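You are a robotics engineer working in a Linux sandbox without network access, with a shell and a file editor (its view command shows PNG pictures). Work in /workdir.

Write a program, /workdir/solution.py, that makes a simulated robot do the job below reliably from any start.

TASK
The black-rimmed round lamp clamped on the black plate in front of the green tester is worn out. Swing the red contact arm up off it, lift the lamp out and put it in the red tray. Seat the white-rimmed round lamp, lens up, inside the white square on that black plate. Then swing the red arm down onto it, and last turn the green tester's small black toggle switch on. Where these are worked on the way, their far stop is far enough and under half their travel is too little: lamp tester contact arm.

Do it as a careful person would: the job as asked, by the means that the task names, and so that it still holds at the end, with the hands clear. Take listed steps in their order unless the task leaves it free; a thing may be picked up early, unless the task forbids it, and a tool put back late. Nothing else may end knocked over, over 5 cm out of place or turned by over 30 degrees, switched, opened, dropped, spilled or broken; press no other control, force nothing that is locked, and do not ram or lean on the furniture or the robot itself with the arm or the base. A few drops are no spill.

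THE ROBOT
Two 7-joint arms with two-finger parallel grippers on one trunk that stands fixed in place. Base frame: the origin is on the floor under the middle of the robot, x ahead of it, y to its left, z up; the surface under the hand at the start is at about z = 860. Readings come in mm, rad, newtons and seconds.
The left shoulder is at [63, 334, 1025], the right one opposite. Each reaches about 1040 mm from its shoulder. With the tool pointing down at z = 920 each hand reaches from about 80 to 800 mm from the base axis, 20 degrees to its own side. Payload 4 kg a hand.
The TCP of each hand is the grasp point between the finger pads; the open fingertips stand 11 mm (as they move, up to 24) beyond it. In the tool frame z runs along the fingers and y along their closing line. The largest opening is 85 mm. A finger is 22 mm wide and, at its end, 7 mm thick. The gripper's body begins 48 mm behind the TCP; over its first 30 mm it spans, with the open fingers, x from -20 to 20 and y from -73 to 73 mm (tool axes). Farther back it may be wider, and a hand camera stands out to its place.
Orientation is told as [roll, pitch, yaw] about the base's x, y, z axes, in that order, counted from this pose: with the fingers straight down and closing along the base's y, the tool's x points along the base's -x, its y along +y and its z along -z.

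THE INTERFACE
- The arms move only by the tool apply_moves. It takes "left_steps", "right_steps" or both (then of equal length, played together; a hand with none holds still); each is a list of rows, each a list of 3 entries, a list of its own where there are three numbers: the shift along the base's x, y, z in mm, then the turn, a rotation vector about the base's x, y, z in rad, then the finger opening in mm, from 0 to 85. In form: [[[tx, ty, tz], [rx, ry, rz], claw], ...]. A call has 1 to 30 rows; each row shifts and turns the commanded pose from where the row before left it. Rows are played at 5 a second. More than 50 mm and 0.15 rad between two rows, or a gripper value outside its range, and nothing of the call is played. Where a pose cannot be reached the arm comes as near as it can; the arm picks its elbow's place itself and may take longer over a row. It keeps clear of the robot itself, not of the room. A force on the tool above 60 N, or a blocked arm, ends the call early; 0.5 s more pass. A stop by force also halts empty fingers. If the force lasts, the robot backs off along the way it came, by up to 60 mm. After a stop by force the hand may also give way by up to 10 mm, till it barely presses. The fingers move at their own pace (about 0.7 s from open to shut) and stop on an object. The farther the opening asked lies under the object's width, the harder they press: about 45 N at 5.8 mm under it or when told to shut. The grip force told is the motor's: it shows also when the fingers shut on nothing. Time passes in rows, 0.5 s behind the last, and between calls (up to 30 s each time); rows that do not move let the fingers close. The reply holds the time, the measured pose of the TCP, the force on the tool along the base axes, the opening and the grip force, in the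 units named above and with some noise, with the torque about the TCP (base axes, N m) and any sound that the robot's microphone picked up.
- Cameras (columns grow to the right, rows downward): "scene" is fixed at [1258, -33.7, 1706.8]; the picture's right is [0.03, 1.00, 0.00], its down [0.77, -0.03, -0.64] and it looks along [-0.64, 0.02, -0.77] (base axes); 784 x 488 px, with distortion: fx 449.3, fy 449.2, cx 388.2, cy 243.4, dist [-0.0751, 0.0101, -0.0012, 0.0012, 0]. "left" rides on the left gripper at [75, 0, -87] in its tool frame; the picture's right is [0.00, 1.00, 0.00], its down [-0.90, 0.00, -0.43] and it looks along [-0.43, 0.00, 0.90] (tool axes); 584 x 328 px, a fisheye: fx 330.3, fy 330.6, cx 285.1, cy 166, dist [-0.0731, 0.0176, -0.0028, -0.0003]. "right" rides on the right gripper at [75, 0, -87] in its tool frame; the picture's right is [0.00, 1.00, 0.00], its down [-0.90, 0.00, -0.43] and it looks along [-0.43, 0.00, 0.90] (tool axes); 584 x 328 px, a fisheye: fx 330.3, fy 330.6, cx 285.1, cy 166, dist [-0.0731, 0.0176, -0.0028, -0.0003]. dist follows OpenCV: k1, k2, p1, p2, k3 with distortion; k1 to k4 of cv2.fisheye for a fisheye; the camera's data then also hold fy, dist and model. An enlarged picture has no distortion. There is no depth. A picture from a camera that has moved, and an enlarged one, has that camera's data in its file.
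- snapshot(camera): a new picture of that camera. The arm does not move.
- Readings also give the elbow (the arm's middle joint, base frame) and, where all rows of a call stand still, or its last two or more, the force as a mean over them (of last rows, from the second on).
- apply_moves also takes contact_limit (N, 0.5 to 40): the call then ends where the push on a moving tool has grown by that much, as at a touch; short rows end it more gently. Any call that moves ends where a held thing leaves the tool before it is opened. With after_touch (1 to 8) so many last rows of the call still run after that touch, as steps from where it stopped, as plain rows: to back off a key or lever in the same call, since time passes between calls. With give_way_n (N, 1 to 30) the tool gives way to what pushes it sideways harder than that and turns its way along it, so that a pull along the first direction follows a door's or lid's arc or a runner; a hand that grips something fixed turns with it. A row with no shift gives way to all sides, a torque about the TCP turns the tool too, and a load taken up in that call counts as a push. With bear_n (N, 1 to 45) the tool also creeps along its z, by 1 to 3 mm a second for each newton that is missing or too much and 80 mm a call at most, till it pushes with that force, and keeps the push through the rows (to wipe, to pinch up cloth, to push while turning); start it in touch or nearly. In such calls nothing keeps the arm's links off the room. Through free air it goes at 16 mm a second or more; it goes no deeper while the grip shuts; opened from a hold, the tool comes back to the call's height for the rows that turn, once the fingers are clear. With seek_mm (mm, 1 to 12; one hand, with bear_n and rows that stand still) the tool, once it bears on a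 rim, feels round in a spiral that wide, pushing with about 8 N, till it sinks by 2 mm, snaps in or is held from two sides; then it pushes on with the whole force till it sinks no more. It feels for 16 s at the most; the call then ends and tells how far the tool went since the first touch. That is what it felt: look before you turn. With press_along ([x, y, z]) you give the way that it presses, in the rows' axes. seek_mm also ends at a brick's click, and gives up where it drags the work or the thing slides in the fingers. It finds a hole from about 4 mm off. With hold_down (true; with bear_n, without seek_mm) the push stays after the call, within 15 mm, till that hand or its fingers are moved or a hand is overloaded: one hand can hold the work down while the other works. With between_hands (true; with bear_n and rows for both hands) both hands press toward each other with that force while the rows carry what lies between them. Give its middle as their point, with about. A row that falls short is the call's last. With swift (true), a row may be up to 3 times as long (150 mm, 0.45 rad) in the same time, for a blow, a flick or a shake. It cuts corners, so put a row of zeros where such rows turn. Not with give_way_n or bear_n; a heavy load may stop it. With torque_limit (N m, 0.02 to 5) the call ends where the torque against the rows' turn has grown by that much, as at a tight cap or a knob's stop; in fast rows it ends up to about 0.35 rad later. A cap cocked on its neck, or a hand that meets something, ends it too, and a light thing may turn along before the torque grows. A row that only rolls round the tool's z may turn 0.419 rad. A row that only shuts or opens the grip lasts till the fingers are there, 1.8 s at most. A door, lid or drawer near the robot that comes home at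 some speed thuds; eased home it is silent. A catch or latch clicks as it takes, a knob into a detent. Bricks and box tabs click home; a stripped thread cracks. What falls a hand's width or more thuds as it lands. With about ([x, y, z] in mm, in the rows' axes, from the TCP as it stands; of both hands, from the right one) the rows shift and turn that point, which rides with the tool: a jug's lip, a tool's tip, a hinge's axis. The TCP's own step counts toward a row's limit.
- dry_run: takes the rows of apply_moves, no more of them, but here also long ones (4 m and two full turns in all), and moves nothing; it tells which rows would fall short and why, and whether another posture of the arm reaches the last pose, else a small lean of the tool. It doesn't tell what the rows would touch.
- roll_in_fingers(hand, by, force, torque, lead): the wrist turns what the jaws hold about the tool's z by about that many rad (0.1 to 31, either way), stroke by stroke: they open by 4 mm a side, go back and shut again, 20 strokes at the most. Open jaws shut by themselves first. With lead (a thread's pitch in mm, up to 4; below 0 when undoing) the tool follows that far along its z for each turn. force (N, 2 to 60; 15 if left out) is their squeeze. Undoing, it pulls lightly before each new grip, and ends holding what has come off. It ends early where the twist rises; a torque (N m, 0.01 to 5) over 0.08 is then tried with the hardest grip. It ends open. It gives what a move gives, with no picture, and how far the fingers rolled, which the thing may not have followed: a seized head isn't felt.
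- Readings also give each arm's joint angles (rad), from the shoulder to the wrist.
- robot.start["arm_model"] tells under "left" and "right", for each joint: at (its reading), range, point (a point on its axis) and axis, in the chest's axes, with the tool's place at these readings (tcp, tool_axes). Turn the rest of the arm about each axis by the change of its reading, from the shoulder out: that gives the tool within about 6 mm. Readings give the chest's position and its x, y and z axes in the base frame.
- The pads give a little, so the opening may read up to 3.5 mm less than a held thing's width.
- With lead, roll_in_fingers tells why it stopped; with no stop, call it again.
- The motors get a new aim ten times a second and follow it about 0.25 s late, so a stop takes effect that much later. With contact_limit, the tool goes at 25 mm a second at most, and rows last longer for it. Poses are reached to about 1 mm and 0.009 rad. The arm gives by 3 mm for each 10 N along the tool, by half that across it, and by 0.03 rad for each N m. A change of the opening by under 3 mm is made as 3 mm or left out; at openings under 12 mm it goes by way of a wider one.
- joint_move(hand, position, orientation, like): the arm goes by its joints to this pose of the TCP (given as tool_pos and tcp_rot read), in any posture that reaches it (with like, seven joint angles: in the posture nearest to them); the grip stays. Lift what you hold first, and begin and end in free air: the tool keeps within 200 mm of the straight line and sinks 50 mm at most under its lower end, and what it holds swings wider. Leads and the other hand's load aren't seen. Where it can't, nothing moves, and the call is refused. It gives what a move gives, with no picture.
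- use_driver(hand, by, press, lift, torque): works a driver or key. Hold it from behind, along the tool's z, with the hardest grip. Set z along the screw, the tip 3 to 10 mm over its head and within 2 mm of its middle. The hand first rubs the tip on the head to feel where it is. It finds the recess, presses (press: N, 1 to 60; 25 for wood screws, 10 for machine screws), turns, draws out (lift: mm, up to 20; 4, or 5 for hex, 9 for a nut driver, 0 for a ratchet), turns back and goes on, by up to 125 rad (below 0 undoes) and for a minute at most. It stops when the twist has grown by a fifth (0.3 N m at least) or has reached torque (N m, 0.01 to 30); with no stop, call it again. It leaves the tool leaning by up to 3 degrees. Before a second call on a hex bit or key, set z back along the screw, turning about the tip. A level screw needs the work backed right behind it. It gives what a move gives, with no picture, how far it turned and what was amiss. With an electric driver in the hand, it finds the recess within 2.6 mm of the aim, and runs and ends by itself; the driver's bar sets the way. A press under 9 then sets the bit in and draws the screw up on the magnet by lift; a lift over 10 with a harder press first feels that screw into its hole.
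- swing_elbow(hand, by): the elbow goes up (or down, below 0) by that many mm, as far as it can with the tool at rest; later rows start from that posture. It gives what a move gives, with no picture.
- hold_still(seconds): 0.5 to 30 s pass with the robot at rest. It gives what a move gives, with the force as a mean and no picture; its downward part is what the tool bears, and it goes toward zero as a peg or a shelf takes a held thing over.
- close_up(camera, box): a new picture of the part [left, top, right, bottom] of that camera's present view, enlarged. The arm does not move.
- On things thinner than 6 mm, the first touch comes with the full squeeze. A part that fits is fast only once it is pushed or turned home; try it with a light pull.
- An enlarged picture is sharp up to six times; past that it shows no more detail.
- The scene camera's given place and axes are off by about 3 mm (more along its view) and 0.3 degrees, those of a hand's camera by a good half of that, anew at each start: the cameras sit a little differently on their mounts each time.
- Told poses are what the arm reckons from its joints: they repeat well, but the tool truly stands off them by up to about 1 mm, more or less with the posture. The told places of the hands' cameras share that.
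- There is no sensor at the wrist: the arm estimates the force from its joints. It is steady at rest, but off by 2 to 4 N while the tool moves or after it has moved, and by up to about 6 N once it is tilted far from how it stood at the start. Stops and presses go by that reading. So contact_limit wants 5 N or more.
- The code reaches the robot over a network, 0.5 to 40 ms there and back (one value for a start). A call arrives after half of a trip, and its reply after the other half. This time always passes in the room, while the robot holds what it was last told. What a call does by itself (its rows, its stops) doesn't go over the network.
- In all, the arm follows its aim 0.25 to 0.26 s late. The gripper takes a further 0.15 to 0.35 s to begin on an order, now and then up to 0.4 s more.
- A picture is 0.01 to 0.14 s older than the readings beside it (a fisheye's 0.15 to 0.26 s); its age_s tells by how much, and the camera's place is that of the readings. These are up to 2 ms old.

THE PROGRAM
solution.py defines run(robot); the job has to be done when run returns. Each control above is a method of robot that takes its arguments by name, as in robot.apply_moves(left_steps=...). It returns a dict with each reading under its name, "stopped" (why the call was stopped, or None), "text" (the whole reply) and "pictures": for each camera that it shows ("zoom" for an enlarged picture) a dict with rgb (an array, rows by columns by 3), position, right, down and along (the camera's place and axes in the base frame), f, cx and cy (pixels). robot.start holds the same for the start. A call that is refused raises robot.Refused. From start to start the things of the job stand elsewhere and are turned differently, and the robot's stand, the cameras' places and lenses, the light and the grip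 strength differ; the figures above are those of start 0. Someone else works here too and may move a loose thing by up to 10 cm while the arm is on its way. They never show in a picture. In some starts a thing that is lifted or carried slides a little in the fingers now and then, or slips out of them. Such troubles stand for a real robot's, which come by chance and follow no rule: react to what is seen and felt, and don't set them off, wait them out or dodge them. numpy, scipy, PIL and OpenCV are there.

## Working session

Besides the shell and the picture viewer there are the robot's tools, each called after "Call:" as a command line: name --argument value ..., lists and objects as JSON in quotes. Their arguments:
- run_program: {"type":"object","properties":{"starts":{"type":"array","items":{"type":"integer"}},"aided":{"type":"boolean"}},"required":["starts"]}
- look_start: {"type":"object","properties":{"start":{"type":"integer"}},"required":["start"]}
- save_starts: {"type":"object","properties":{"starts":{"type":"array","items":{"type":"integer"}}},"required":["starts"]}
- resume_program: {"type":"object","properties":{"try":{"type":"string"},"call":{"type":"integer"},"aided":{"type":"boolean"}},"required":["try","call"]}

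Start 0 reads:
t: 0.0
left_tool_pos: [372.2, 55.8, 1167.8]
left_tcp_rot: [0.0, -0.002, 0.0]
left_wrist_force: [0.0, 0.0, 0.0]
left_ft_torque: [0.0, 0.0, 0.0]
left_grip_width: 85.1
left_grasp_force: 0.0
left_joint angles: [0.707, 0.25, -0.016, 1.178, 0.003, 1.712, 2.421]
left_elbow: [143.1, 266.1, 1432.0]
right_tool_pos: [316.9, -201.7, 1211.2]
right_tcp_rot: [0.0, 0.002, 0.0]
right_wrist_force: [0.0, 0.0, 0.0]
right_ft_torque: [0.0, 0.0, 0.0]
right_grip_width: 85.1
right_grasp_force: 0.1
right_joint angles: [1.573, -0.124, 0.96, 1.393, 0.103, 1.82, 2.552]
right_elbow: [67.7, -377.0, 1442.8]
chest position: [-0.0, -0.1, 1025.0]
chest axes: [[1.0, -0.0004, 0.0], [0.0004, 1.0, 0.0], [0.0, 0.0, 1.0]]
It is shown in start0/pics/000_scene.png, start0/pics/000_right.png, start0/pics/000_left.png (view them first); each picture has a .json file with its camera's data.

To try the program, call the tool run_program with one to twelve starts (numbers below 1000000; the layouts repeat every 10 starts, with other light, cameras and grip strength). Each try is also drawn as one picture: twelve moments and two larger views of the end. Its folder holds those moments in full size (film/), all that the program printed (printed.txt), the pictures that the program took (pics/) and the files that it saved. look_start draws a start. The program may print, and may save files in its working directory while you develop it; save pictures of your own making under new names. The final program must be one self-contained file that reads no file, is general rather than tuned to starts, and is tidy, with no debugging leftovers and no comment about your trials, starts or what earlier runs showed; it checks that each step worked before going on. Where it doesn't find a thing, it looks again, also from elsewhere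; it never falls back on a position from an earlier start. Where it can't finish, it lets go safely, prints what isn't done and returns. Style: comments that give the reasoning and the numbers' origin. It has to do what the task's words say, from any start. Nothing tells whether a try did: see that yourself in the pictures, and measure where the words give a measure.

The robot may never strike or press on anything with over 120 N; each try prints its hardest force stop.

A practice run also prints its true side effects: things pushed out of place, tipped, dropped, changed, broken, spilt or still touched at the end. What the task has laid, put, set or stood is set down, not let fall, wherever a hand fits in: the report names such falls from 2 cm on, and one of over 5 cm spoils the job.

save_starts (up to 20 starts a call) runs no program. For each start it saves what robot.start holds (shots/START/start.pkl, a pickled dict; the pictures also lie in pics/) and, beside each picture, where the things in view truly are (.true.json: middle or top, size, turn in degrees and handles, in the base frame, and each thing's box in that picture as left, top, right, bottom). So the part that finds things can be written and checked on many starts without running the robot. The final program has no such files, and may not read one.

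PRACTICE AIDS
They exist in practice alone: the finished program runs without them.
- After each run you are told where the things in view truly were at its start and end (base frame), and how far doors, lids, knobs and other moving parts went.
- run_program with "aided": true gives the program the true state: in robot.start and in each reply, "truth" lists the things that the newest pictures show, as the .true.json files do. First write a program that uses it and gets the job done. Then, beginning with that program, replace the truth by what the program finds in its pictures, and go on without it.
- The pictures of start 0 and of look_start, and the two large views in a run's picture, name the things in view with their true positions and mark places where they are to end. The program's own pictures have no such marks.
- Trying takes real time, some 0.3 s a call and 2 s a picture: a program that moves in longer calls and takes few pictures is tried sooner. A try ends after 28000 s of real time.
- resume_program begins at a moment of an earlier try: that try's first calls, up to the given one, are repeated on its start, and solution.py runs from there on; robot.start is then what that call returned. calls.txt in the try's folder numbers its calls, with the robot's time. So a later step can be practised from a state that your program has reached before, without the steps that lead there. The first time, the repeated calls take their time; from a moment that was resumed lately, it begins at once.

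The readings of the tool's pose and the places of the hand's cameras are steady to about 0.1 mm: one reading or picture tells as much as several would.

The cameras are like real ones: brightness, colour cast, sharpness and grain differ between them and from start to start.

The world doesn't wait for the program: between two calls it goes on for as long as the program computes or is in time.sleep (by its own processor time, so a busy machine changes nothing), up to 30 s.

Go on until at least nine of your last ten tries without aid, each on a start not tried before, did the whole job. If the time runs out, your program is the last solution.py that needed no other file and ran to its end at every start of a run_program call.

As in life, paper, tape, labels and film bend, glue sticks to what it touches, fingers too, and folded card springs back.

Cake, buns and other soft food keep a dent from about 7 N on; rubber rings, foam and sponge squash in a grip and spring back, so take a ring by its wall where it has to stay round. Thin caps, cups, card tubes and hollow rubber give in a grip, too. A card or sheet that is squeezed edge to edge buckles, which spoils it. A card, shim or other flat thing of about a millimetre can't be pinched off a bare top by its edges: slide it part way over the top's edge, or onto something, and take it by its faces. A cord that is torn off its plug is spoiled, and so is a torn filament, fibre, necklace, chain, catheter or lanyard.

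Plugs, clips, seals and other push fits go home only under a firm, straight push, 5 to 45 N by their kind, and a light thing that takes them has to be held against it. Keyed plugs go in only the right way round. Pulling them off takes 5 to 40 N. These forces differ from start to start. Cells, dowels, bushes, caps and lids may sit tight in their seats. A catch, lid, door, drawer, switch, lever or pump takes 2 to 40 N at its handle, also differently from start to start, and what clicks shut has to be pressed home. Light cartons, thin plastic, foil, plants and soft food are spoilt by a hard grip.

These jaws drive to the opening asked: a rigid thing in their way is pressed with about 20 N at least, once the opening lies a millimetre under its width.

```bash
cd /workdir; ls -laR . | head -50; cat start0/pics/*.json; nproc; python3 -c "import cv2, scipy, numpy; print(cv2.__version__, scipy.__version__, numpy.__version__)"
```

```text
.:
total 16
drwxr-xr-x  4 agent agent 4096 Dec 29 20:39 .
drwxr-xr-x 22 root  root  4096 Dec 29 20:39 ..
drwxr-xr-x  2 agent agent 4096 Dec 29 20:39 pics
drwxr-xr-x  3 agent agent 4096 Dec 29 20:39 start0

./pics:
total 8
drwxr-xr-x 2 agent agent 4096 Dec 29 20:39 .
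drwxr-xr-x 4 agent agent 4096 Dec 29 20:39 ..

./start0:
total 12
drwxr-xr-x 3 agent agent 4096 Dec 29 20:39 .
drwxr-xr-x 4 agent agent 4096 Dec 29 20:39 ..
drwxr-xr-x 2 agent agent 4096 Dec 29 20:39 pics

./start0/pics:
total 1084
drwxr-xr-x 2 agent agent   4096 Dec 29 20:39 .
drwxr-xr-x 3 agent agent   4096 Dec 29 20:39 ..
-rw-r--r-- 1 agent agent    265 Jan  1  1970 000_left.json
-rw-r--r-- 1 agent agent 299419 Jan  1  1970 000_left.png
-rw-r--r-- 1 agent agent    274 Jan  1  1970 000_right.json
-rw-r--r-- 1 agent agent 268057 Jan  1  1970 000_right.png
-rw-r--r-- 1 agent agent    275 Jan  1  1970 000_scene.json
-rw-r--r-- 1 agent agent 512402 Jan  1  1970 000_scene.png
{"position": [296.8, 56.0, 1254.8], "right": [0.0, 1.0, -0.0024], "down": [0.9023, 0.001, 0.431], "along": [0.431, -0.0021, -0.9023], "f": 330.3, "cx": 285.1, "cy": 166.0, "fy": 330.6, "dist": [-0.0731, 0.0176, -0.0028, -0.0003], "model": "fisheye", "age_s": 0.236}{"position": [241.2, -201.2, 1298.4], "right": [-0.0002, 1.0, -0.0017], "down": [0.9036, 0.0009, 0.4285], "along": [0.4285, -0.0015, -0.9036], "f": 330.3, "cx": 285.1, "cy": 166.0, "fy": 330.6, "dist": [-0.0731, 0.0176, -0.0028, -0.0003], "model": "fisheye", "age_s": 0.205}{"position": [1258.0, -33.7, 1706.8], "right": [0.0339, 0.9994, 0.0], "down": [0.7709, -0.0261, -0.6365], "along": [-0.6361, 0.0216, -0.7713], "f": 449.3, "cx": 388.2, "cy": 243.4, "fy": 449.2, "dist": [-0.0751, 0.0101, -0.0012, 0.0012, 0], "model": "radial", "age_s": 0.114}2
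4.12.0 1.16.1 2.3.5
```

View /workdir/start0/pics/000_scene.png

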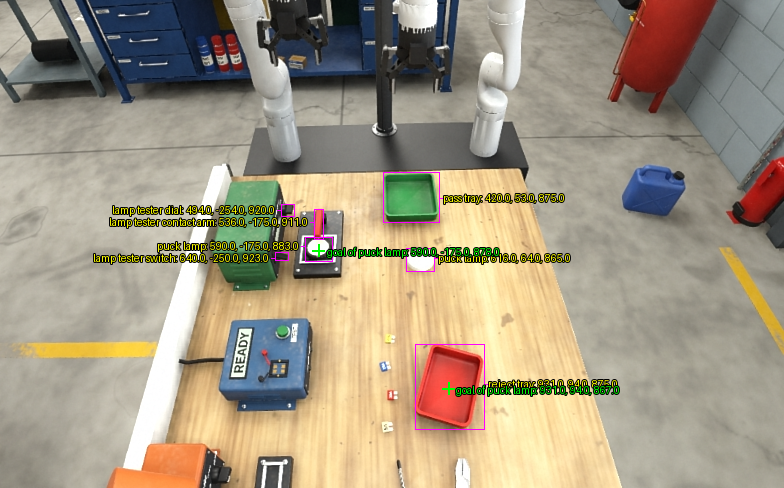

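View /workdir/start0/pics/000_left.png

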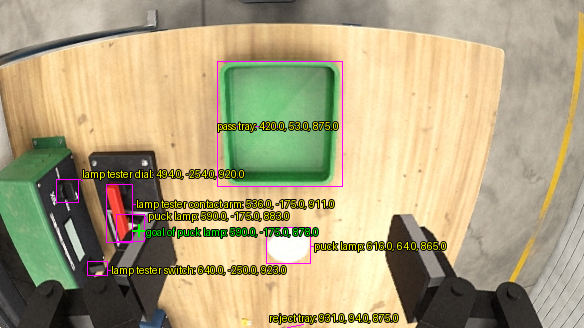

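View /workdir/start0/pics/000_right.png

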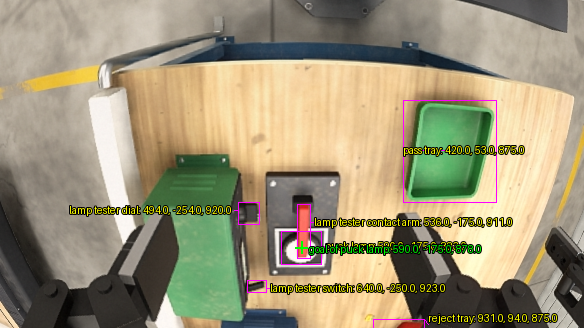

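Call:
save_starts --starts '[0,1,2,3,4,5,6,7,8,9,10,11,12,13,14,15,16,17,18,19]'

```text
shots/0: start.pkl, pics/000_scene.true.json, pics/000_right.true.json, pics/000_left.true.json
shots/1: start.pkl, pics/000_scene.true.json, pics/000_right.true.json, pics/000_left.true.json
shots/2: start.pkl, pics/000_scene.true.json, pics/000_right.true.json, pics/000_left.true.json
shots/3: start.pkl, pics/000_scene.true.json, pics/000_right.true.json, pics/000_left.true.json
shots/4: start.pkl, pics/000_scene.true.json, pics/000_right.true.json, pics/000_left.true.json
shots/5: start.pkl, pics/000_scene.true.json, pics/000_right.true.json, pics/000_left.true.json
shots/6: start.pkl, pics/000_scene.true.json, pics/000_right.true.json, pics/000_left.true.json
shots/7: start.pkl, pics/000_scene.true.json, pics/000_right.true.json, pics/000_left.true.json
shots/8: start.pkl, pics/000_scene.true.json, pics/000_right.true.json, pics/000_left.true.json
shots/9: start.pkl, pics/000_scene.true.json, pics/000_right.true.json, pics/000_left.true.json
shots/10: start.pkl, pics/000_scene.true.json, pics/000_right.true.json, pics/000_left.true.json
shots/11: start.pkl, pics/000_scene.true.json, pics/000_right.true.json, pics/000_left.true.json
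shots/12: start.pkl, pics/000_scene.true.json, pics/000_right.true.json, pics/000_left.true.json
shots/13: start.pkl, pics/000_scene.true.json, pics/000_right.true.json, pics/000_left.true.json
shots/14: start.pkl, pics/000_scene.true.json, pics/000_right.true.json, pics/000_left.true.json
shots/15: start.pkl, pics/000_scene.true.json, pics/000_right.true.json, pics/000_left.true.json
shots/16: start.pkl, pics/000_scene.true.json, pics/000_right.true.json, pics/000_left.true.json
shots/17: start.pkl, pics/000_scene.true.json, pics/000_right.true.json, pics/000_left.true.json
shots/18: start.pkl, pics/000_scene.true.json, pics/000_right.true.json, pics/000_left.true.json
shots/19: start.pkl, pics/000_scene.true.json, pics/000_right.true.json, pics/000_left.true.json
```

```bash
cd /workdir; ls -R shots/0; cat shots/0/pics/000_scene.true.json; echo; python3 -c "
import pickle
d=pickle.load(open('shots/0/start.pkl','rb'))
for k,v in d.items():
    if k=='pictures':
        for c,p in v.items(): print(c,{a:(b if a!='rgb' else b.shape) for a,b in p.items()})
    else: print(k,repr(v))
"
```

```text
shots/0:
pics
start.pkl

shots/0/pics:
000_left.json
000_left.png
000_left.true.json
000_right.json
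000_right.png
000_right.true.json
000_scene.json
000_scene.png
000_scene.true.json
{"time_s": 0.0, "things": [{"name": "lamp tester contact arm", "centre": [536.0, -175.0, 911.0], "handles": [[565.0, -175.0, 912.0]], "moves": "turns", "axis": [0.0, 1.0, 0.0], "pivot": [500.0, -175.0, 910.0], "now": 88.0, "shut_open": [0.0, 88.0], "box": [314, 209, 323, 239]}, {"name": "puck lamp", "centre": [590.0, -175.0, 883.0], "size": [66.0, 66.0, 11.0], "yaw": 180.0, "tilt": 0, "foot_top_z": [878.0, 889.0], "box": [305, 237, 332, 261]}, {"name": "reject tray", "centre": [931.0, 94.0, 875.0], "size": [140.0, 100.0, 30.0], "yaw": -20.0, "tilt": 0, "foot_top_z": [860.0, 890.0], "box": [415, 344, 484, 429]}, {"name": "puck lamp", "centre": [616.0, 64.0, 865.0], "size": [66.0, 66.0, 11.0], "yaw": 3.0, "tilt": 0, "foot_top_z": [860.0, 871.0], "box": [406, 248, 434, 271]}, {"name": "lamp tester nest", "top": [590.0, -175.0, 878.0], "size": [72.0, 72.0], "yaw": 180.0}, {"name": "lamp tester switch", "centre": [640.0, -250.0, 923.0], "handles": [[640.0, -242.0, 919.0]], "moves": "turns", "axis": [1.0, 0.0, 0.0], "pivot": [640.0, -265.0, 930.0], "now": -25.0, "shut_open": [-25.0, 25.0], "box": [275, 252, 288, 260]}, {"name": "pass tray", "centre": [420.0, 53.0, 875.0], "size": [150.0, 130.0, 30.0], "yaw": 180.0, "tilt": 0, "foot_top_z": [860.0, 890.0], "box": [383, 172, 439, 222]}, {"name": "lamp tester dial", "centre": [494.0, -254.0, 920.0], "handles": [[494.0, -246.0, 920.0]], "moves": "turns", "axis": [0.0, -1.0, 0.0], "pivot": [494.0, -265.0, 920.0], "now": 0.0, "shut_open": [0.0, 180.0], "box": [281, 204, 294, 216]}]}
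stopped None
text 't: 0.0\nleft_tool_pos: [372.2, 55.8, 1167.8]\nleft_tcp_rot: [0.0, -0.002, 0.0]\nleft_wrist_force: [0.0, 0.0, 0.0]\nleft_ft_torque: [0.0, 0.0, 0.0]\nleft_grip_width: 85.1\nleft_grasp_force: 0.0\nleft_joint angles: [0.707, 0.25, -0.016, 1.178, 0.003, 1.712, 2.421]\nleft_elbow: [143.1, 266.1, 1432.0]\nright_tool_pos: [316.9, -201.7, 1211.2]\nright_tcp_rot: [0.0, 0.002, 0.0]\nright_wrist_force: [0.0, 0.0, 0.0]\nright_ft_torque: [0.0, 0.0, 0.0]\nright_grip_width: 85.1\nright_grasp_force: 0.1\nright_joint angles: [1.573, -0.124, 0.96, 1.393, 0.103, 1.82, 2.552]\nright_elbow: [67.7, -377.0, 1442.8]\nchest position: [-0.0, -0.1, 1025.0]\nchest axes: [[1.0, -0.0004, 0.0], [0.0004, 1.0, 0.0], [0.0, 0.0, 1.0]]'
t 0.0
left_tool_pos [372.2, 55.8, 1167.8]
left_tcp_rot [0.0, -0.002, 0.0]
left_wrist_force [0.0, 0.0, 0.0]
left_ft_torque [0.0, 0.0, 0.0]
left_grip_width 85.1
left_grasp_force 0.0
left_joint angles [0.707, 0.25, -0.016, 1.178, 0.003, 1.712, 2.421]
left_elbow [143.1, 266.1, 1432.0]
right_tool_pos [316.9, -201.7, 1211.2]
right_tcp_rot [0.0, 0.002, 0.0]
right_wrist_force [0.0, 0.0, 0.0]
right_ft_torque [0.0, 0.0, 0.0]
right_grip_width 85.1
right_grasp_force 0.1
right_joint angles [1.573, -0.124, 0.96, 1.393, 0.103, 1.82, 2.552]
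right_elbow [67.7, -377.0, 1442.8]
chest position [-0.0, -0.1, 1025.0]
chest axes [[1.0, -0.0004, 0.0], [0.0004, 1.0, 0.0], [0.0, 0.0, 1.0]]
scene {'position': array([1258. ,  -33.7, 1706.8]), 'right': array([0.0339, 0.9994, 0.    ]), 'down': array([ 0.7709, -0.0261, -0.6365]), 'along': array([-0.6361,  0.0216, -0.7713]), 'f': 449.3, 'cx': 388.2, 'cy': 243.4, 'fy': 449.2, 'dist': array([-0.0751,  0.0101, -0.0012,  0.0012,  0.    ]), 'model': 'radial', 'age_s': 0.114, 'rgb': (488, 784, 3)}
right {'position': array([ 241.2, -201.2, 1298.4]), 'right': array([-2.0e-04,  1.0e+00, -1.7e-03]), 'down': array([9.036e-01, 9.000e-04, 4.285e-01]), 'along': array([ 0.4285, -0.0015, -0.9036]), 'f': 330.3, 'cx': 285.1, 'cy': 166.0, 'fy': 330.6, 'dist': array([-0.0731,  0.0176, -0.0028, -0.0003]), 'model': 'fisheye', 'age_s': 0.205, 'rgb': (328, 584, 3)}
left {'position': array([ 296.8,   56. , 1254.8]), 'right': array([ 0.    ,  1.    , -0.0024]), 'down': array([0.9023, 0.001 , 0.431 ]), 'along': array([ 0.431 , -0.0021, -0.9023]), 'f': 330.3, 'cx': 285.1, 'cy': 166.0, 'fy': 330.6, 'dist': array([-0.0731,  0.0176, -0.0028, -0.0003]), 'model': 'fisheye', 'age_s': 0.236, 'rgb': (328, 584, 3)}
arm_model {'left': {'at': [0.70668, 0.25011, -0.01536, 1.17757, 0.00384, 1.71287, 2.42042], 'range': [[-3.05433, 3.05433], [-2.19911, 2.19911], [-3.05433, 3.05433], [0.03491, 2.53073], [-3.05433, 3.05433], [-2.04204, 2.04204], [-3.05433, 3.05433]], 'point': [[60.0, 330.0, -128.4], [63.5, 334.1, 0.0], [107.2, 305.1, 203.8], [142.6, 266.5, 407.7], [293.4, 125.6, 437.5], [372.0, 56.3, 452.6], [372.0, 56.0, 285.1]], 'axis': [[0.0, 0.0, -1.0], [0.6493, 0.7606, 0.0], [0.1882, -0.1607, 0.9689], [0.6605, 0.7508, -0.0038], [0.7435, -0.6533, 0.1427], [0.6601, 0.7512, 0.0], [0.0009, -0.0008, -1.0]], 'slides':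 [False, False, False, False, False, False, False], 'tcp': [372.2, 55.9, 143.1], 'tool_axes': [[-1.0, -0.0003, -0.0009], [-0.0003, 1.0, -0.0008], [0.0009, -0.0008, -1.0]]}, 'right': {'at': [1.57202, -0.12305, 0.96028, 1.39295, 0.10297, 1.81985, 2.55219], 'range': [[-3.05433, 3.05433], [-2.19911, 2.19911], [-3.05433, 3.05433], [0.03491, 2.53073], [-3.05433, 3.05433], [-2.04204, 2.04204], [-3.05433, 3.05433]], 'point': [[60.0, -330.0, -128.4], [65.4, -330.0, 0.0], [71.8, -355.8, 208.8], [68.2, -376.5, 418.2], [232.4, -258.9, 469.9], [317.7, -201.6, 495.9], [317.3, -201.5, 328.4]], 'axis': [[0.0, 0.0, 1.0], [-1.0, -0.0012, 0.0], [-0.0001, 0.1228, -0.9924], [-0.5743, 0.8124, 0.1006], [-0.8057, -0.5392, -0.2449], [-0.5564, 0.8309, 0.0009], [0.0018, 0.0001, 1.0]], 'slides': [False, False, False, False, False, False, False], 'tcp': [317.0, -201.5, 186.4], 'tool_axes': [[-1.0, -0.0006, 0.0018], [-0.0006, 1.0, -0.0001], [-0.0018, -0.0001, -1.0]]}}
```

```bash
cd /workdir; mkdir -p w; python3 -c "
import pickle, numpy as np, cv2
ims=[]
for s in range(10):
    d=pickle.load(open(f'shots/{s}/start.pkl','rb'))
    im=d['pictures']['scene']['rgb'][:,:,::-1].copy()
    print(s, im.shape, d['pictures']['scene']['position'], d['left_tool_pos'], d['right_tool_pos'], d.get('chest position'))
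    cv2.putText(im,str(s),(10,30),0,1,(0,0,255),2)
    ims.append(cv2.resize(im,(784,488)))
cv2.imwrite('w/a.png',np.vstack([np.hstack(ims[0:2]),np.hstack(ims[2:4]),np.hstack(ims[4:6])]))
cv2.imwrite('w/b.png',np.vstack([np.hstack(ims[6:8]),np.hstack(ims[8:10])]))
"
```

```text
0 (488, 784, 3) [1258.   -33.7 1706.8] [372.2, 55.8, 1167.8] [316.9, -201.7, 1211.2] [-0.0, -0.1, 1025.0]
1 (488, 784, 3) [1390.8   57.6 1493.9] [371.4, 59.6, 1189.3] [367.2, -277.1, 1163.7] [-0.0, -0.1, 1024.8]
2 (488, 784, 3) [1012.5 -411.8 1674.3] [429.4, 164.5, 1085.1] [404.2, -219.7, 1158.5] [-0.0, 0.1, 1024.9]
3 (488, 784, 3) [1025.4  406.8 1647.4] [440.9, 128.3, 1084.6] [337.4, -167.4, 1175.1] [-0.1, 0.1, 1025.0]
4 (488, 784, 3) [ 957.1 -371.  1742.6] [449.8, 96.0, 1128.0] [320.7, -196.4, 1200.1] [-0.3, -0.0, 1024.9]
5 (488, 784, 3) [ 956.2  324.2 1776.6] [363.5, 99.4, 1165.3] [371.9, -270.8, 1205.9] [0.0, 0.1, 1024.8]
6 (488, 784, 3) [1299.7  164.2 1559.1] [453.1, 80.4, 1085.2] [370.0, -274.0, 1156.7] [-0.0, 0.1, 1024.9]
7 (488, 784, 3) [1453.5   84.3 1743.5] [362.6, 101.3, 1183.3] [329.6, -180.5, 1212.4] [0.0, -0.1, 1024.7]
8 (488, 784, 3) [1098.8  320.5 1669.7] [438.5, 138.8, 1085.3] [391.8, -239.2, 1173.8] [-0.0, -0.1, 1024.9]
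9 (488, 784, 3) [1654.5 -206.6 1708.3] [445.0, 115.6, 1135.3] [371.6, -271.2, 1143.9] [-0.0, -0.2, 1025.0]
```

View /workdir/w/a.png

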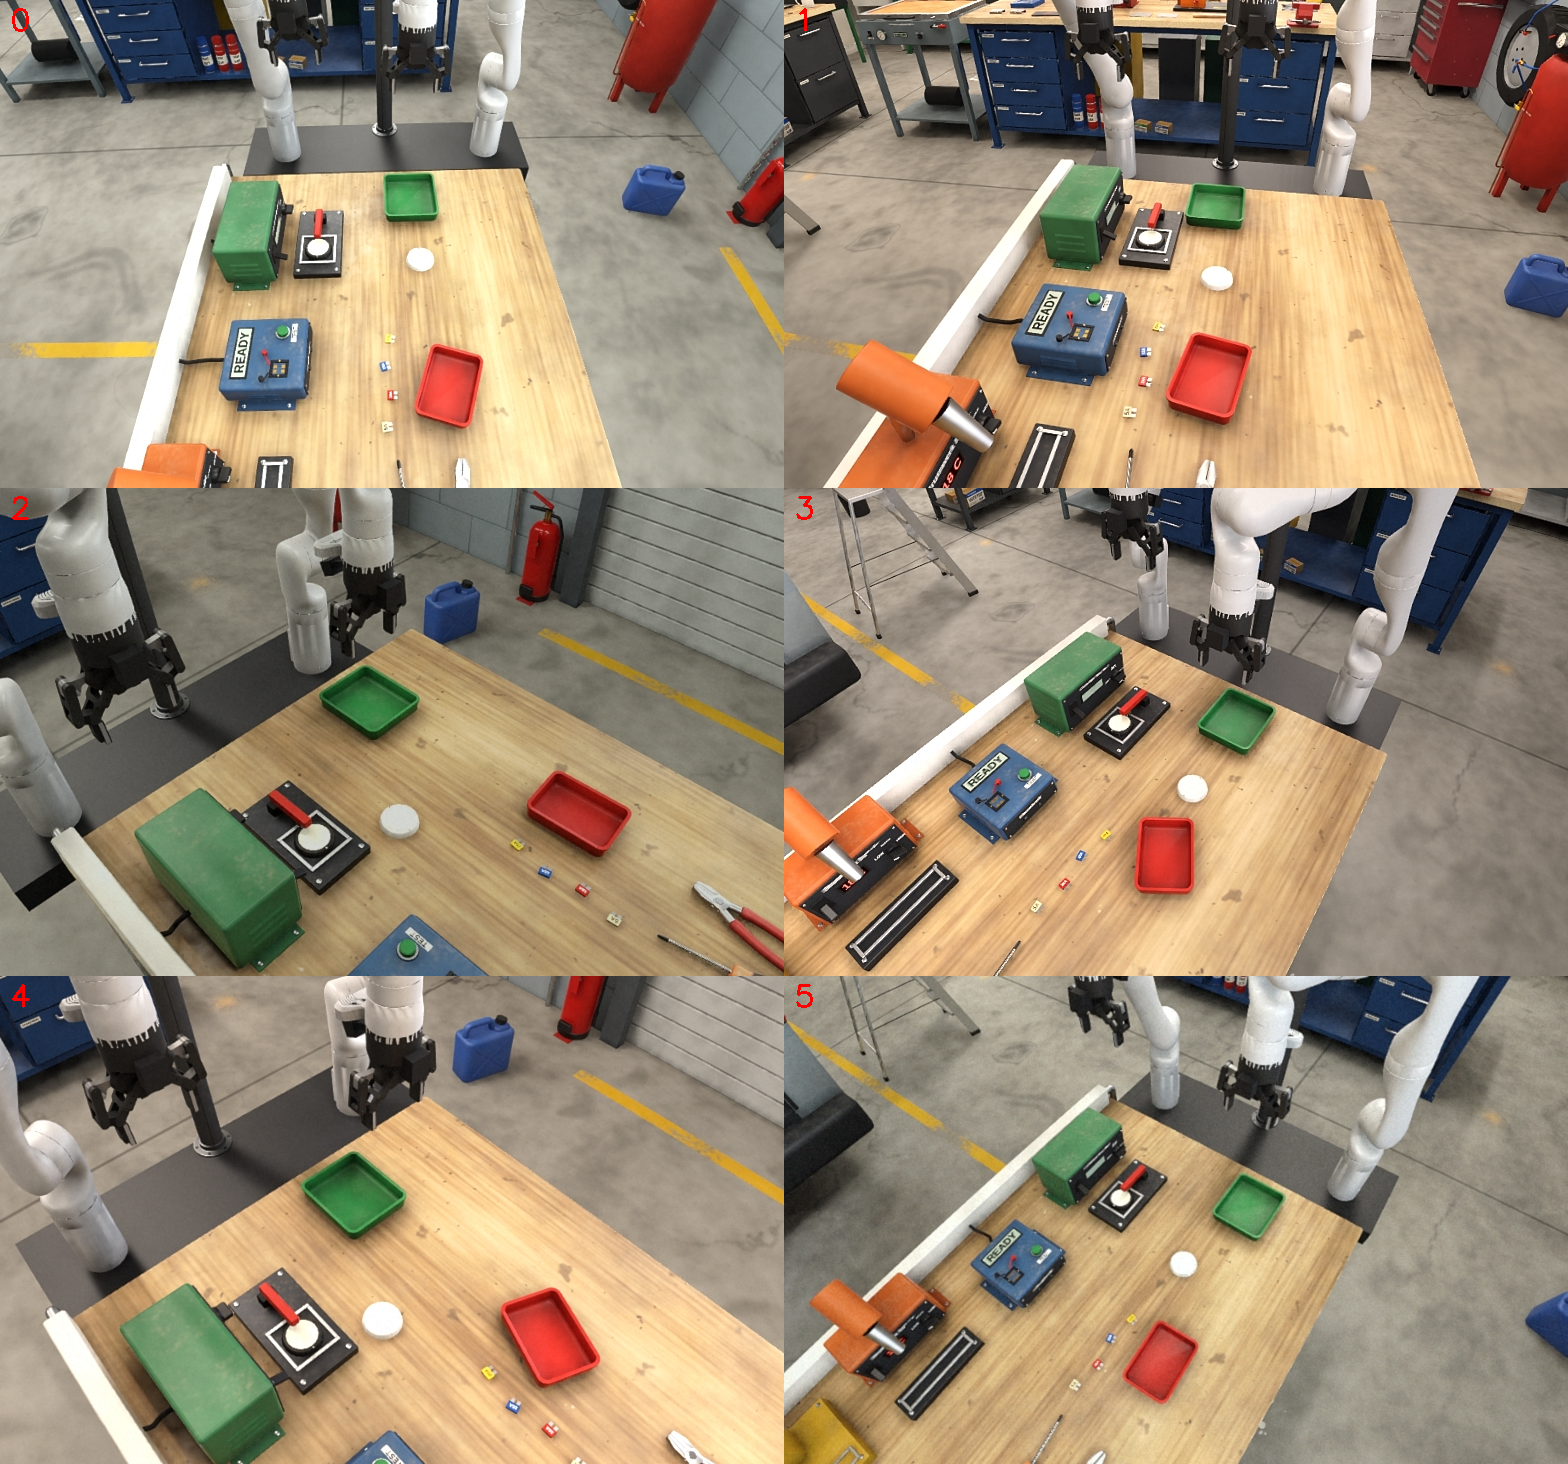

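View /workdir/w/b.png

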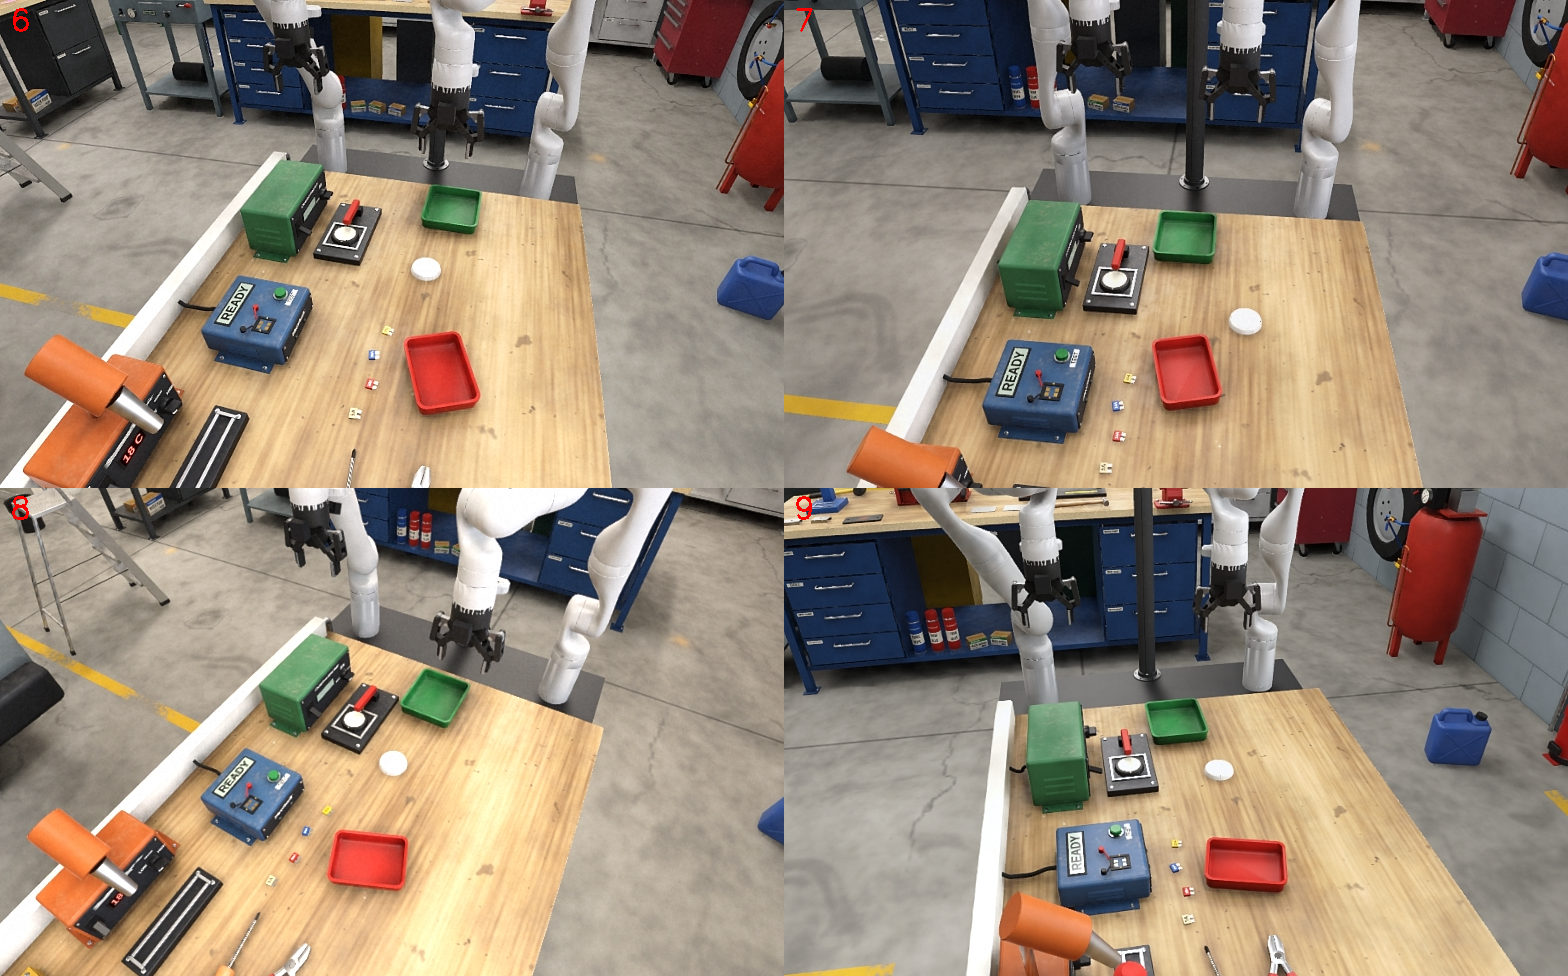

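```bash
cd /workdir; python3 -c "
import json
for s in range(20):
    seen={}
    for c in ['scene','left','right']:
        for t in json.load(open(f'shots/{s}/pics/000_{c}.true.json'))['things']:
            k=(t['name'],tuple(t.get('centre',t.get('top'))))
            seen[k]=t
    print('---',s)
    for k in sorted(seen):
        t=dict(seen[k]); t.pop('box',None); n=t.pop('name'); t.pop('moves',None)
        if s<10 or 'puck' in n or 'nest' in n: print(' ',n,' '.join(f'{a}={b}' for a,b in t.items()).replace('.0',''))
"
```

```text
--- 0
  lamp tester contact arm centre=[536, -175, 911] handles=[[565, -175, 912]] axis=[0, 1, 0] pivot=[500, -175, 910] now=88 shut_open=[0, 88]
  lamp tester dial centre=[494, -254, 920] handles=[[494, -246, 920]] axis=[0, -1, 0] pivot=[494, -265, 920] now=0 shut_open=[0, 180]
  lamp tester nest top=[590, -175, 878] size=[72, 72] yaw=180
  lamp tester switch centre=[640, -250, 923] handles=[[640, -242, 919]] axis=[1, 0, 0] pivot=[640, -265, 930] now=-25 shut_open=[-25, 25]
  pass tray centre=[420, 53, 875] size=[150, 130, 30] yaw=180 tilt=0 foot_top_z=[860, 890]
  puck lamp centre=[590, -175, 883] size=[66, 66, 11] yaw=180 tilt=0 foot_top_z=[878, 889]
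  puck lamp centre=[616, 64, 865] size=[66, 66, 11] yaw=3 tilt=0 foot_top_z=[860, 871]
  reject tray centre=[931, 94, 875] size=[140, 100, 30] yaw=-20 tilt=0 foot_top_z=[860, 890]
--- 1
  lamp tester contact arm centre=[536, -125, 911] handles=[[565, -125, 912]] axis=[0, 1, 0] pivot=[500, -125, 910] now=88 shut_open=[0, 88]
  lamp tester dial centre=[494, -204, 920] handles=[[494, -196, 920]] axis=[0, -1, 0] pivot=[494, -215, 920] now=0 shut_open=[0, 180]
  lamp tester nest top=[590, -125, 878] size=[72, 72] yaw=180
  lamp tester switch centre=[640, -200, 923] handles=[[640, -192, 919]] axis=[1, 0, 0] pivot=[640, -215, 930] now=-25 shut_open=[-25, 25]
  pass tray centre=[420, 4, 875] size=[150, 130, 30] yaw=180 tilt=0 foot_top_z=[860, 890]
  puck lamp centre=[590, -125, 883] size=[66, 66, 11] yaw=180 tilt=0 foot_top_z=[878, 889]
  puck lamp centre=[672, 28, 865] size=[66, 66, 11] yaw=137 tilt=0 foot_top_z=[860, 871]
  reject tray centre=[924, 39, 875] size=[140, 100, 30] yaw=169 tilt=0 foot_top_z=[860, 890]
--- 2
  fuse centre=[770, 150, 862] size=[19, 19, 5] yaw=172 tilt=0 foot_top_z=[860, 865]
  lamp tester contact arm centre=[486, -75, 911] handles=[[515, -75, 912]] axis=[0, 1, 0] pivot=[450, -75, 910] now=88 shut_open=[0, 88]
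  lamp tester dial centre=[444, -154, 920] handles=[[444, -146, 920]] axis=[0, -1, 0] pivot=[444, -165, 920] now=0 shut_open=[0, 180]
  lamp tester nest top=[540, -75, 878] size=[72, 72] yaw=180
  lamp tester switch centre=[590, -150, 923] handles=[[590, -142, 919]] axis=[1, 0, 0] pivot=[590, -165, 930] now=-25 shut_open=[-25, 25]
  pass tray centre=[370, 218, 875] size=[150, 130, 30] yaw=180 tilt=0 foot_top_z=[860, 890]
  puck lamp centre=[540, -75, 883] size=[66, 66, 11] yaw=180 tilt=0 foot_top_z=[878, 889]
  puck lamp centre=[602, 53, 865] size=[66, 66, 11] yaw=167 tilt=0 foot_top_z=[860, 871]
  reject tray centre=[810, 258, 875] size=[140, 100, 30] yaw=-177 tilt=0 foot_top_z=[860, 890]
--- 3
  fuse centre=[770, 74, 862] size=[19, 19, 5] yaw=172 tilt=0 foot_top_z=[860, 865]
  lamp tester contact arm centre=[486, -75, 911] handles=[[515, -75, 912]] axis=[0, 1, 0] pivot=[450, -75, 910] now=88 shut_open=[0, 88]
  lamp tester dial centre=[444, -154, 920] handles=[[444, -146, 920]] axis=[0, -1, 0] pivot=[444, -165, 920] now=0 shut_open=[0, 180]
  lamp tester nest top=[540, -75, 878] size=[72, 72] yaw=180
  lamp tester switch centre=[590, -150, 923] handles=[[590, -142, 919]] axis=[1, 0, 0] pivot=[590, -165, 930] now=-25 shut_open=[-25, 25]
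  pass tray centre=[370, 142, 875] size=[150, 130, 30] yaw=180 tilt=0 foot_top_z=[860, 890]
  puck lamp centre=[540, -75, 883] size=[66, 66, 11] yaw=180 tilt=0 foot_top_z=[878, 889]
  puck lamp centre=[582, 153, 865] size=[66, 66, 11] yaw=-5 tilt=0 foot_top_z=[860, 871]
  reject tray centre=[743, 196, 875] size=[140, 100, 30] yaw=-147 tilt=0 foot_top_z=[860, 890]
--- 4
  fuse centre=[770, 4, 862] size=[19, 19, 5] yaw=172 tilt=0 foot_top_z=[860, 865]
  lamp tester contact arm centre=[486, -175, 911] handles=[[515, -175, 912]] axis=[0, 1, 0] pivot=[450, -175, 910] now=88 shut_open=[0, 88]
  lamp tester dial centre=[444, -254, 920] handles=[[444, -246, 920]] axis=[0, -1, 0] pivot=[444, -265, 920] now=0 shut_open=[0, 180]
  lamp tester nest top=[540, -175, 878] size=[72, 72] yaw=180
  lamp tester switch centre=[590, -250, 923] handles=[[590, -242, 919]] axis=[1, 0, 0] pivot=[590, -265, 930] now=-25 shut_open=[-25, 25]
  pass tray centre=[370, 72, 875] size=[150, 130, 30] yaw=180 tilt=0 foot_top_z=[860, 890]
  puck lamp centre=[540, -175, 883] size=[66, 66, 11] yaw=180 tilt=0 foot_top_z=[878, 889]
  puck lamp centre=[594, -58, 865] size=[66, 66, 11] yaw=-133 tilt=0 foot_top_z=[860, 871]
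  reject tray centre=[795, 109, 875] size=[140, 100, 30] yaw=-22 tilt=0 foot_top_z=[860, 890]
--- 5
  lamp tester contact arm centre=[486, -125, 911] handles=[[515, -125, 912]] axis=[0, 1, 0] pivot=[450, -125, 910] now=88 shut_open=[0, 88]
  lamp tester dial centre=[444, -204, 920] handles=[[444, -196, 920]] axis=[0, -1, 0] pivot=[444, -215, 920] now=0 shut_open=[0, 180]
  lamp tester nest top=[540, -125, 878] size=[72, 72] yaw=180
  lamp tester switch centre=[590, -200, 923] handles=[[590, -192, 919]] axis=[1, 0, 0] pivot=[590, -215, 930] now=-25 shut_open=[-25, 25]
  pass tray centre=[370, 154, 875] size=[150, 130, 30] yaw=180 tilt=0 foot_top_z=[860, 890]
  puck lamp centre=[540, -125, 883] size=[66, 66, 11] yaw=180 tilt=0 foot_top_z=[878, 889]
  puck lamp centre=[592, 103, 865] size=[66, 66, 11] yaw=-63 tilt=0 foot_top_z=[860, 871]
  reject tray centre=[810, 194, 875] size=[140, 100, 30] yaw=-177 tilt=0 foot_top_z=[860, 890]
--- 6
  fuse centre=[770, 33, 862] size=[19, 19, 5] yaw=172 tilt=0 foot_top_z=[860, 865]
  fuse centre=[830, 21, 862] size=[19, 19, 5] yaw=-166 tilt=0 foot_top_z=[860, 865]
  fuse test key centre=[780, -175, 927] handles=[[780, -175, 932]] axis=[0, 0, -1] now=-0 shut_open=[0, 5]
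  lamp tester contact arm centre=[486, -125, 911] handles=[[515, -125, 912]] axis=[0, 1, 0] pivot=[450, -125, 910] now=88 shut_open=[0, 88]
  lamp tester dial centre=[444, -204, 920] handles=[[444, -196, 920]] axis=[0, -1, 0] pivot=[444, -215, 920] now=0 shut_open=[0, 180]
  lamp tester nest top=[540, -125, 878] size=[72, 72] yaw=180
  lamp tester switch centre=[590, -200, 923] handles=[[590, -192, 919]] axis=[1, 0, 0] pivot=[590, -215, 930] now=-25 shut_open=[-25, 25]
  pass tray centre=[370, 101, 875] size=[150, 130, 30] yaw=180 tilt=0 foot_top_z=[860, 890]
  puck lamp centre=[540, -125, 883] size=[66, 66, 11] yaw=180 tilt=0 foot_top_z=[878, 889]
  puck lamp centre=[587, 74, 865] size=[66, 66, 11] yaw=170 tilt=0 foot_top_z=[860, 871]
  reject tray centre=[847, 144, 875] size=[140, 100, 30] yaw=23 tilt=0 foot_top_z=[860, 890]
--- 7
  lamp tester contact arm centre=[486, -125, 911] handles=[[515, -125, 912]] axis=[0, 1, 0] pivot=[450, -125, 910] now=88 shut_open=[0, 88]
  lamp tester dial centre=[444, -204, 920] handles=[[444, -196, 920]] axis=[0, -1, 0] pivot=[444, -215, 920] now=0 shut_open=[0, 180]
  lamp tester nest top=[540, -125, 878] size=[72, 72] yaw=180
  lamp tester switch centre=[590, -200, 923] handles=[[590, -192, 919]] axis=[1, 0, 0] pivot=[590, -215, 930] now=-25 shut_open=[-25, 25]
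  pass tray centre=[370, 8, 875] size=[150, 130, 30] yaw=180 tilt=0 foot_top_z=[860, 890]
  puck lamp centre=[540, -125, 883] size=[66, 66, 11] yaw=180 tilt=0 foot_top_z=[878, 889]
  puck lamp centre=[609, 145, 865] size=[66, 66, 11] yaw=-97 tilt=0 foot_top_z=[860, 871]
  reject tray centre=[755, 39, 875] size=[140, 100, 30] yaw=14 tilt=0 foot_top_z=[860, 890]
--- 8
  fuse centre=[770, -4, 862] size=[19, 19, 5] yaw=172 tilt=0 foot_top_z=[860, 865]
  lamp tester contact arm centre=[486, -75, 911] handles=[[515, -75, 912]] axis=[0, 1, 0] pivot=[450, -75, 910] now=88 shut_open=[0, 88]
  lamp tester dial centre=[444, -154, 920] handles=[[444, -146, 920]] axis=[0, -1, 0] pivot=[444, -165, 920] now=0 shut_open=[0, 180]
  lamp tester nest top=[540, -75, 878] size=[72, 72] yaw=180
  lamp tester switch centre=[590, -150, 923] handles=[[590, -142, 919]] axis=[1, 0, 0] pivot=[590, -165, 930] now=-25 shut_open=[-25, 25]
  pass tray centre=[370, 64, 875] size=[150, 130, 30] yaw=180 tilt=0 foot_top_z=[860, 890]
  puck lamp centre=[540, -75, 883] size=[66, 66, 11] yaw=180 tilt=0 foot_top_z=[878, 889]
  puck lamp centre=[595, 60, 865] size=[66, 66, 11] yaw=146 tilt=0 foot_top_z=[860, 871]
  reject tray centre=[829, 130, 875] size=[140, 100, 30] yaw=112 tilt=0 foot_top_z=[860, 890]
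--- 9
  lamp tester contact arm centre=[536, -125, 911] handles=[[565, -125, 912]] axis=[0, 1, 0] pivot=[500, -125, 910] now=88 shut_open=[0, 88]
  lamp tester dial centre=[494, -204, 920] handles=[[494, -196, 920]] axis=[0, -1, 0] pivot=[494, -215, 920] now=0 shut_open=[0, 180]
  lamp tester nest top=[590, -125, 878] size=[72, 72] yaw=180
  lamp tester switch centre=[640, -200, 923] handles=[[640, -192, 919]] axis=[1, 0, 0] pivot=[640, -215, 930] now=-25 shut_open=[-25, 25]
  pass tray centre=[420, 8, 875] size=[150, 130, 30] yaw=180 tilt=0 foot_top_z=[860, 890]
  puck lamp centre=[590, -125, 883] size=[66, 66, 11] yaw=180 tilt=0 foot_top_z=[878, 889]
  puck lamp centre=[612, 72, 865] size=[66, 66, 11] yaw=-8 tilt=0 foot_top_z=[860, 871]
  reject tray centre=[908, 52, 875] size=[140, 100, 30] yaw=75 tilt=0 foot_top_z=[860, 890]
--- 10
  lamp tester nest top=[590, -175, 878] size=[72, 72] yaw=-180
  puck lamp centre=[590, -175, 883] size=[66, 66, 11] yaw=-180 tilt=0 foot_top_z=[878, 889]
  puck lamp centre=[616, 64, 865] size=[66, 66, 11] yaw=3 tilt=0 foot_top_z=[860, 871]
--- 11
  lamp tester nest top=[590, -125, 878] size=[72, 72] yaw=180
  puck lamp centre=[590, -125, 883] size=[66, 66, 11] yaw=180 tilt=0 foot_top_z=[878, 889]
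  puck lamp centre=[672, 28, 865] size=[66, 66, 11] yaw=137 tilt=0 foot_top_z=[860, 871]
--- 12
  lamp tester nest top=[540, -75, 878] size=[72, 72] yaw=-180
  puck lamp centre=[540, -75, 883] size=[66, 66, 11] yaw=-180 tilt=0 foot_top_z=[878, 889]
  puck lamp centre=[602, 53, 865] size=[66, 66, 11] yaw=167 tilt=0 foot_top_z=[860, 871]
--- 13
  lamp tester nest top=[540, -75, 878] size=[72, 72] yaw=180
  puck lamp centre=[540, -75, 883] size=[66, 66, 11] yaw=180 tilt=0 foot_top_z=[878, 889]
  puck lamp centre=[582, 153, 865] size=[66, 66, 11] yaw=-5 tilt=0 foot_top_z=[860, 871]
--- 14
  lamp tester nest top=[540, -175, 878] size=[72, 72] yaw=180
  puck lamp centre=[540, -175, 883] size=[66, 66, 11] yaw=180 tilt=0 foot_top_z=[878, 889]
  puck lamp centre=[594, -58, 865] size=[66, 66, 11] yaw=-133 tilt=0 foot_top_z=[860, 871]
--- 15
  lamp tester nest top=[540, -125, 878] size=[72, 72] yaw=180
  puck lamp centre=[540, -125, 883] size=[66, 66, 11] yaw=180 tilt=0 foot_top_z=[878, 889]
  puck lamp centre=[592, 103, 865] size=[66, 66, 11] yaw=-63 tilt=0 foot_top_z=[860, 871]
--- 16
  lamp tester nest top=[540, -125, 878] size=[72, 72] yaw=-180
  puck lamp centre=[540, -125, 883] size=[66, 66, 11] yaw=-180 tilt=0 foot_top_z=[878, 889]
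  puck lamp centre=[587, 74, 865] size=[66, 66, 11] yaw=170 tilt=0 foot_top_z=[860, 871]
--- 17
  lamp tester nest top=[540, -125, 878] size=[72, 72] yaw=180
  puck lamp centre=[540, -125, 883] size=[66, 66, 11] yaw=180 tilt=0 foot_top_z=[878, 889]
  puck lamp centre=[609, 145, 865] size=[66, 66, 11] yaw=-97 tilt=0 foot_top_z=[860, 871]
--- 18
  lamp tester nest top=[540, -75, 878] size=[72, 72] yaw=180
  puck lamp centre=[540, -75, 883] size=[66, 66, 11] yaw=180 tilt=0 foot_top_z=[878, 889]
  puck lamp centre=[595, 60, 865] size=[66, 66, 11] yaw=146 tilt=0 foot_top_z=[860, 871]
--- 19
  lamp tester nest top=[590, -125, 878] size=[72, 72] yaw=180
  puck lamp centre=[590, -125, 883] size=[66, 66, 11] yaw=180 tilt=0 foot_top_z=[878, 889]
  puck lamp centre=[612, 72, 865] size=[66, 66, 11] yaw=-8 tilt=0 foot_top_z=[860, 871]
```

```bash
cd /workdir; cat > solution.py <<'EOF'
import numpy as np, pickle
from scipy.spatial.transform import Rotation as Rot

def run(robot):
    st = robot.start
    T = {t['name']: t for t in st['truth']} if isinstance(st['truth'], list) else st['truth']
    print(type(st['truth']), list(T))
    last = st
    def go(hand, pos, rpy, claw):
        nonlocal last
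        p0 = np.array(last[hand+'_tool_pos']); r0 = Rot.from_euler('xyz', last[hand+'_tcp_rot'])
        dp = np.array(pos)-p0; dr = (Rot.from_euler('xyz', rpy)*r0.inv()).as_rotvec()
        n = int(max(1, np.ceil(np.linalg.norm(dp)/40), np.ceil(np.linalg.norm(dr)/0.12)))
        last = robot.apply_moves(**{hand+'_steps': [[list(dp/n), list(dr/n), claw]]*n})
        print(last['text'], list(last['pictures']))
    go('left', [372, 250, 1170], [0,0,0], 85)
    robot.close_up(camera='scene', box=[250,190,380,290])
    go('right', [610,-150,1040],[0,0,0],85)
    robot.snapshot(camera='right')
    robot.close_up(camera='right', box=[130,40,400,260])
    go('right', [590,-130,990],[0,0,-1.57],85)
    robot.snapshot(camera='right')
    go('right', [590,-120,970],[-0.6,0,-1.57],85)
    robot.snapshot(camera='right')
    robot.snapshot(camera='scene')
EOF
```

```text
(no output)
```

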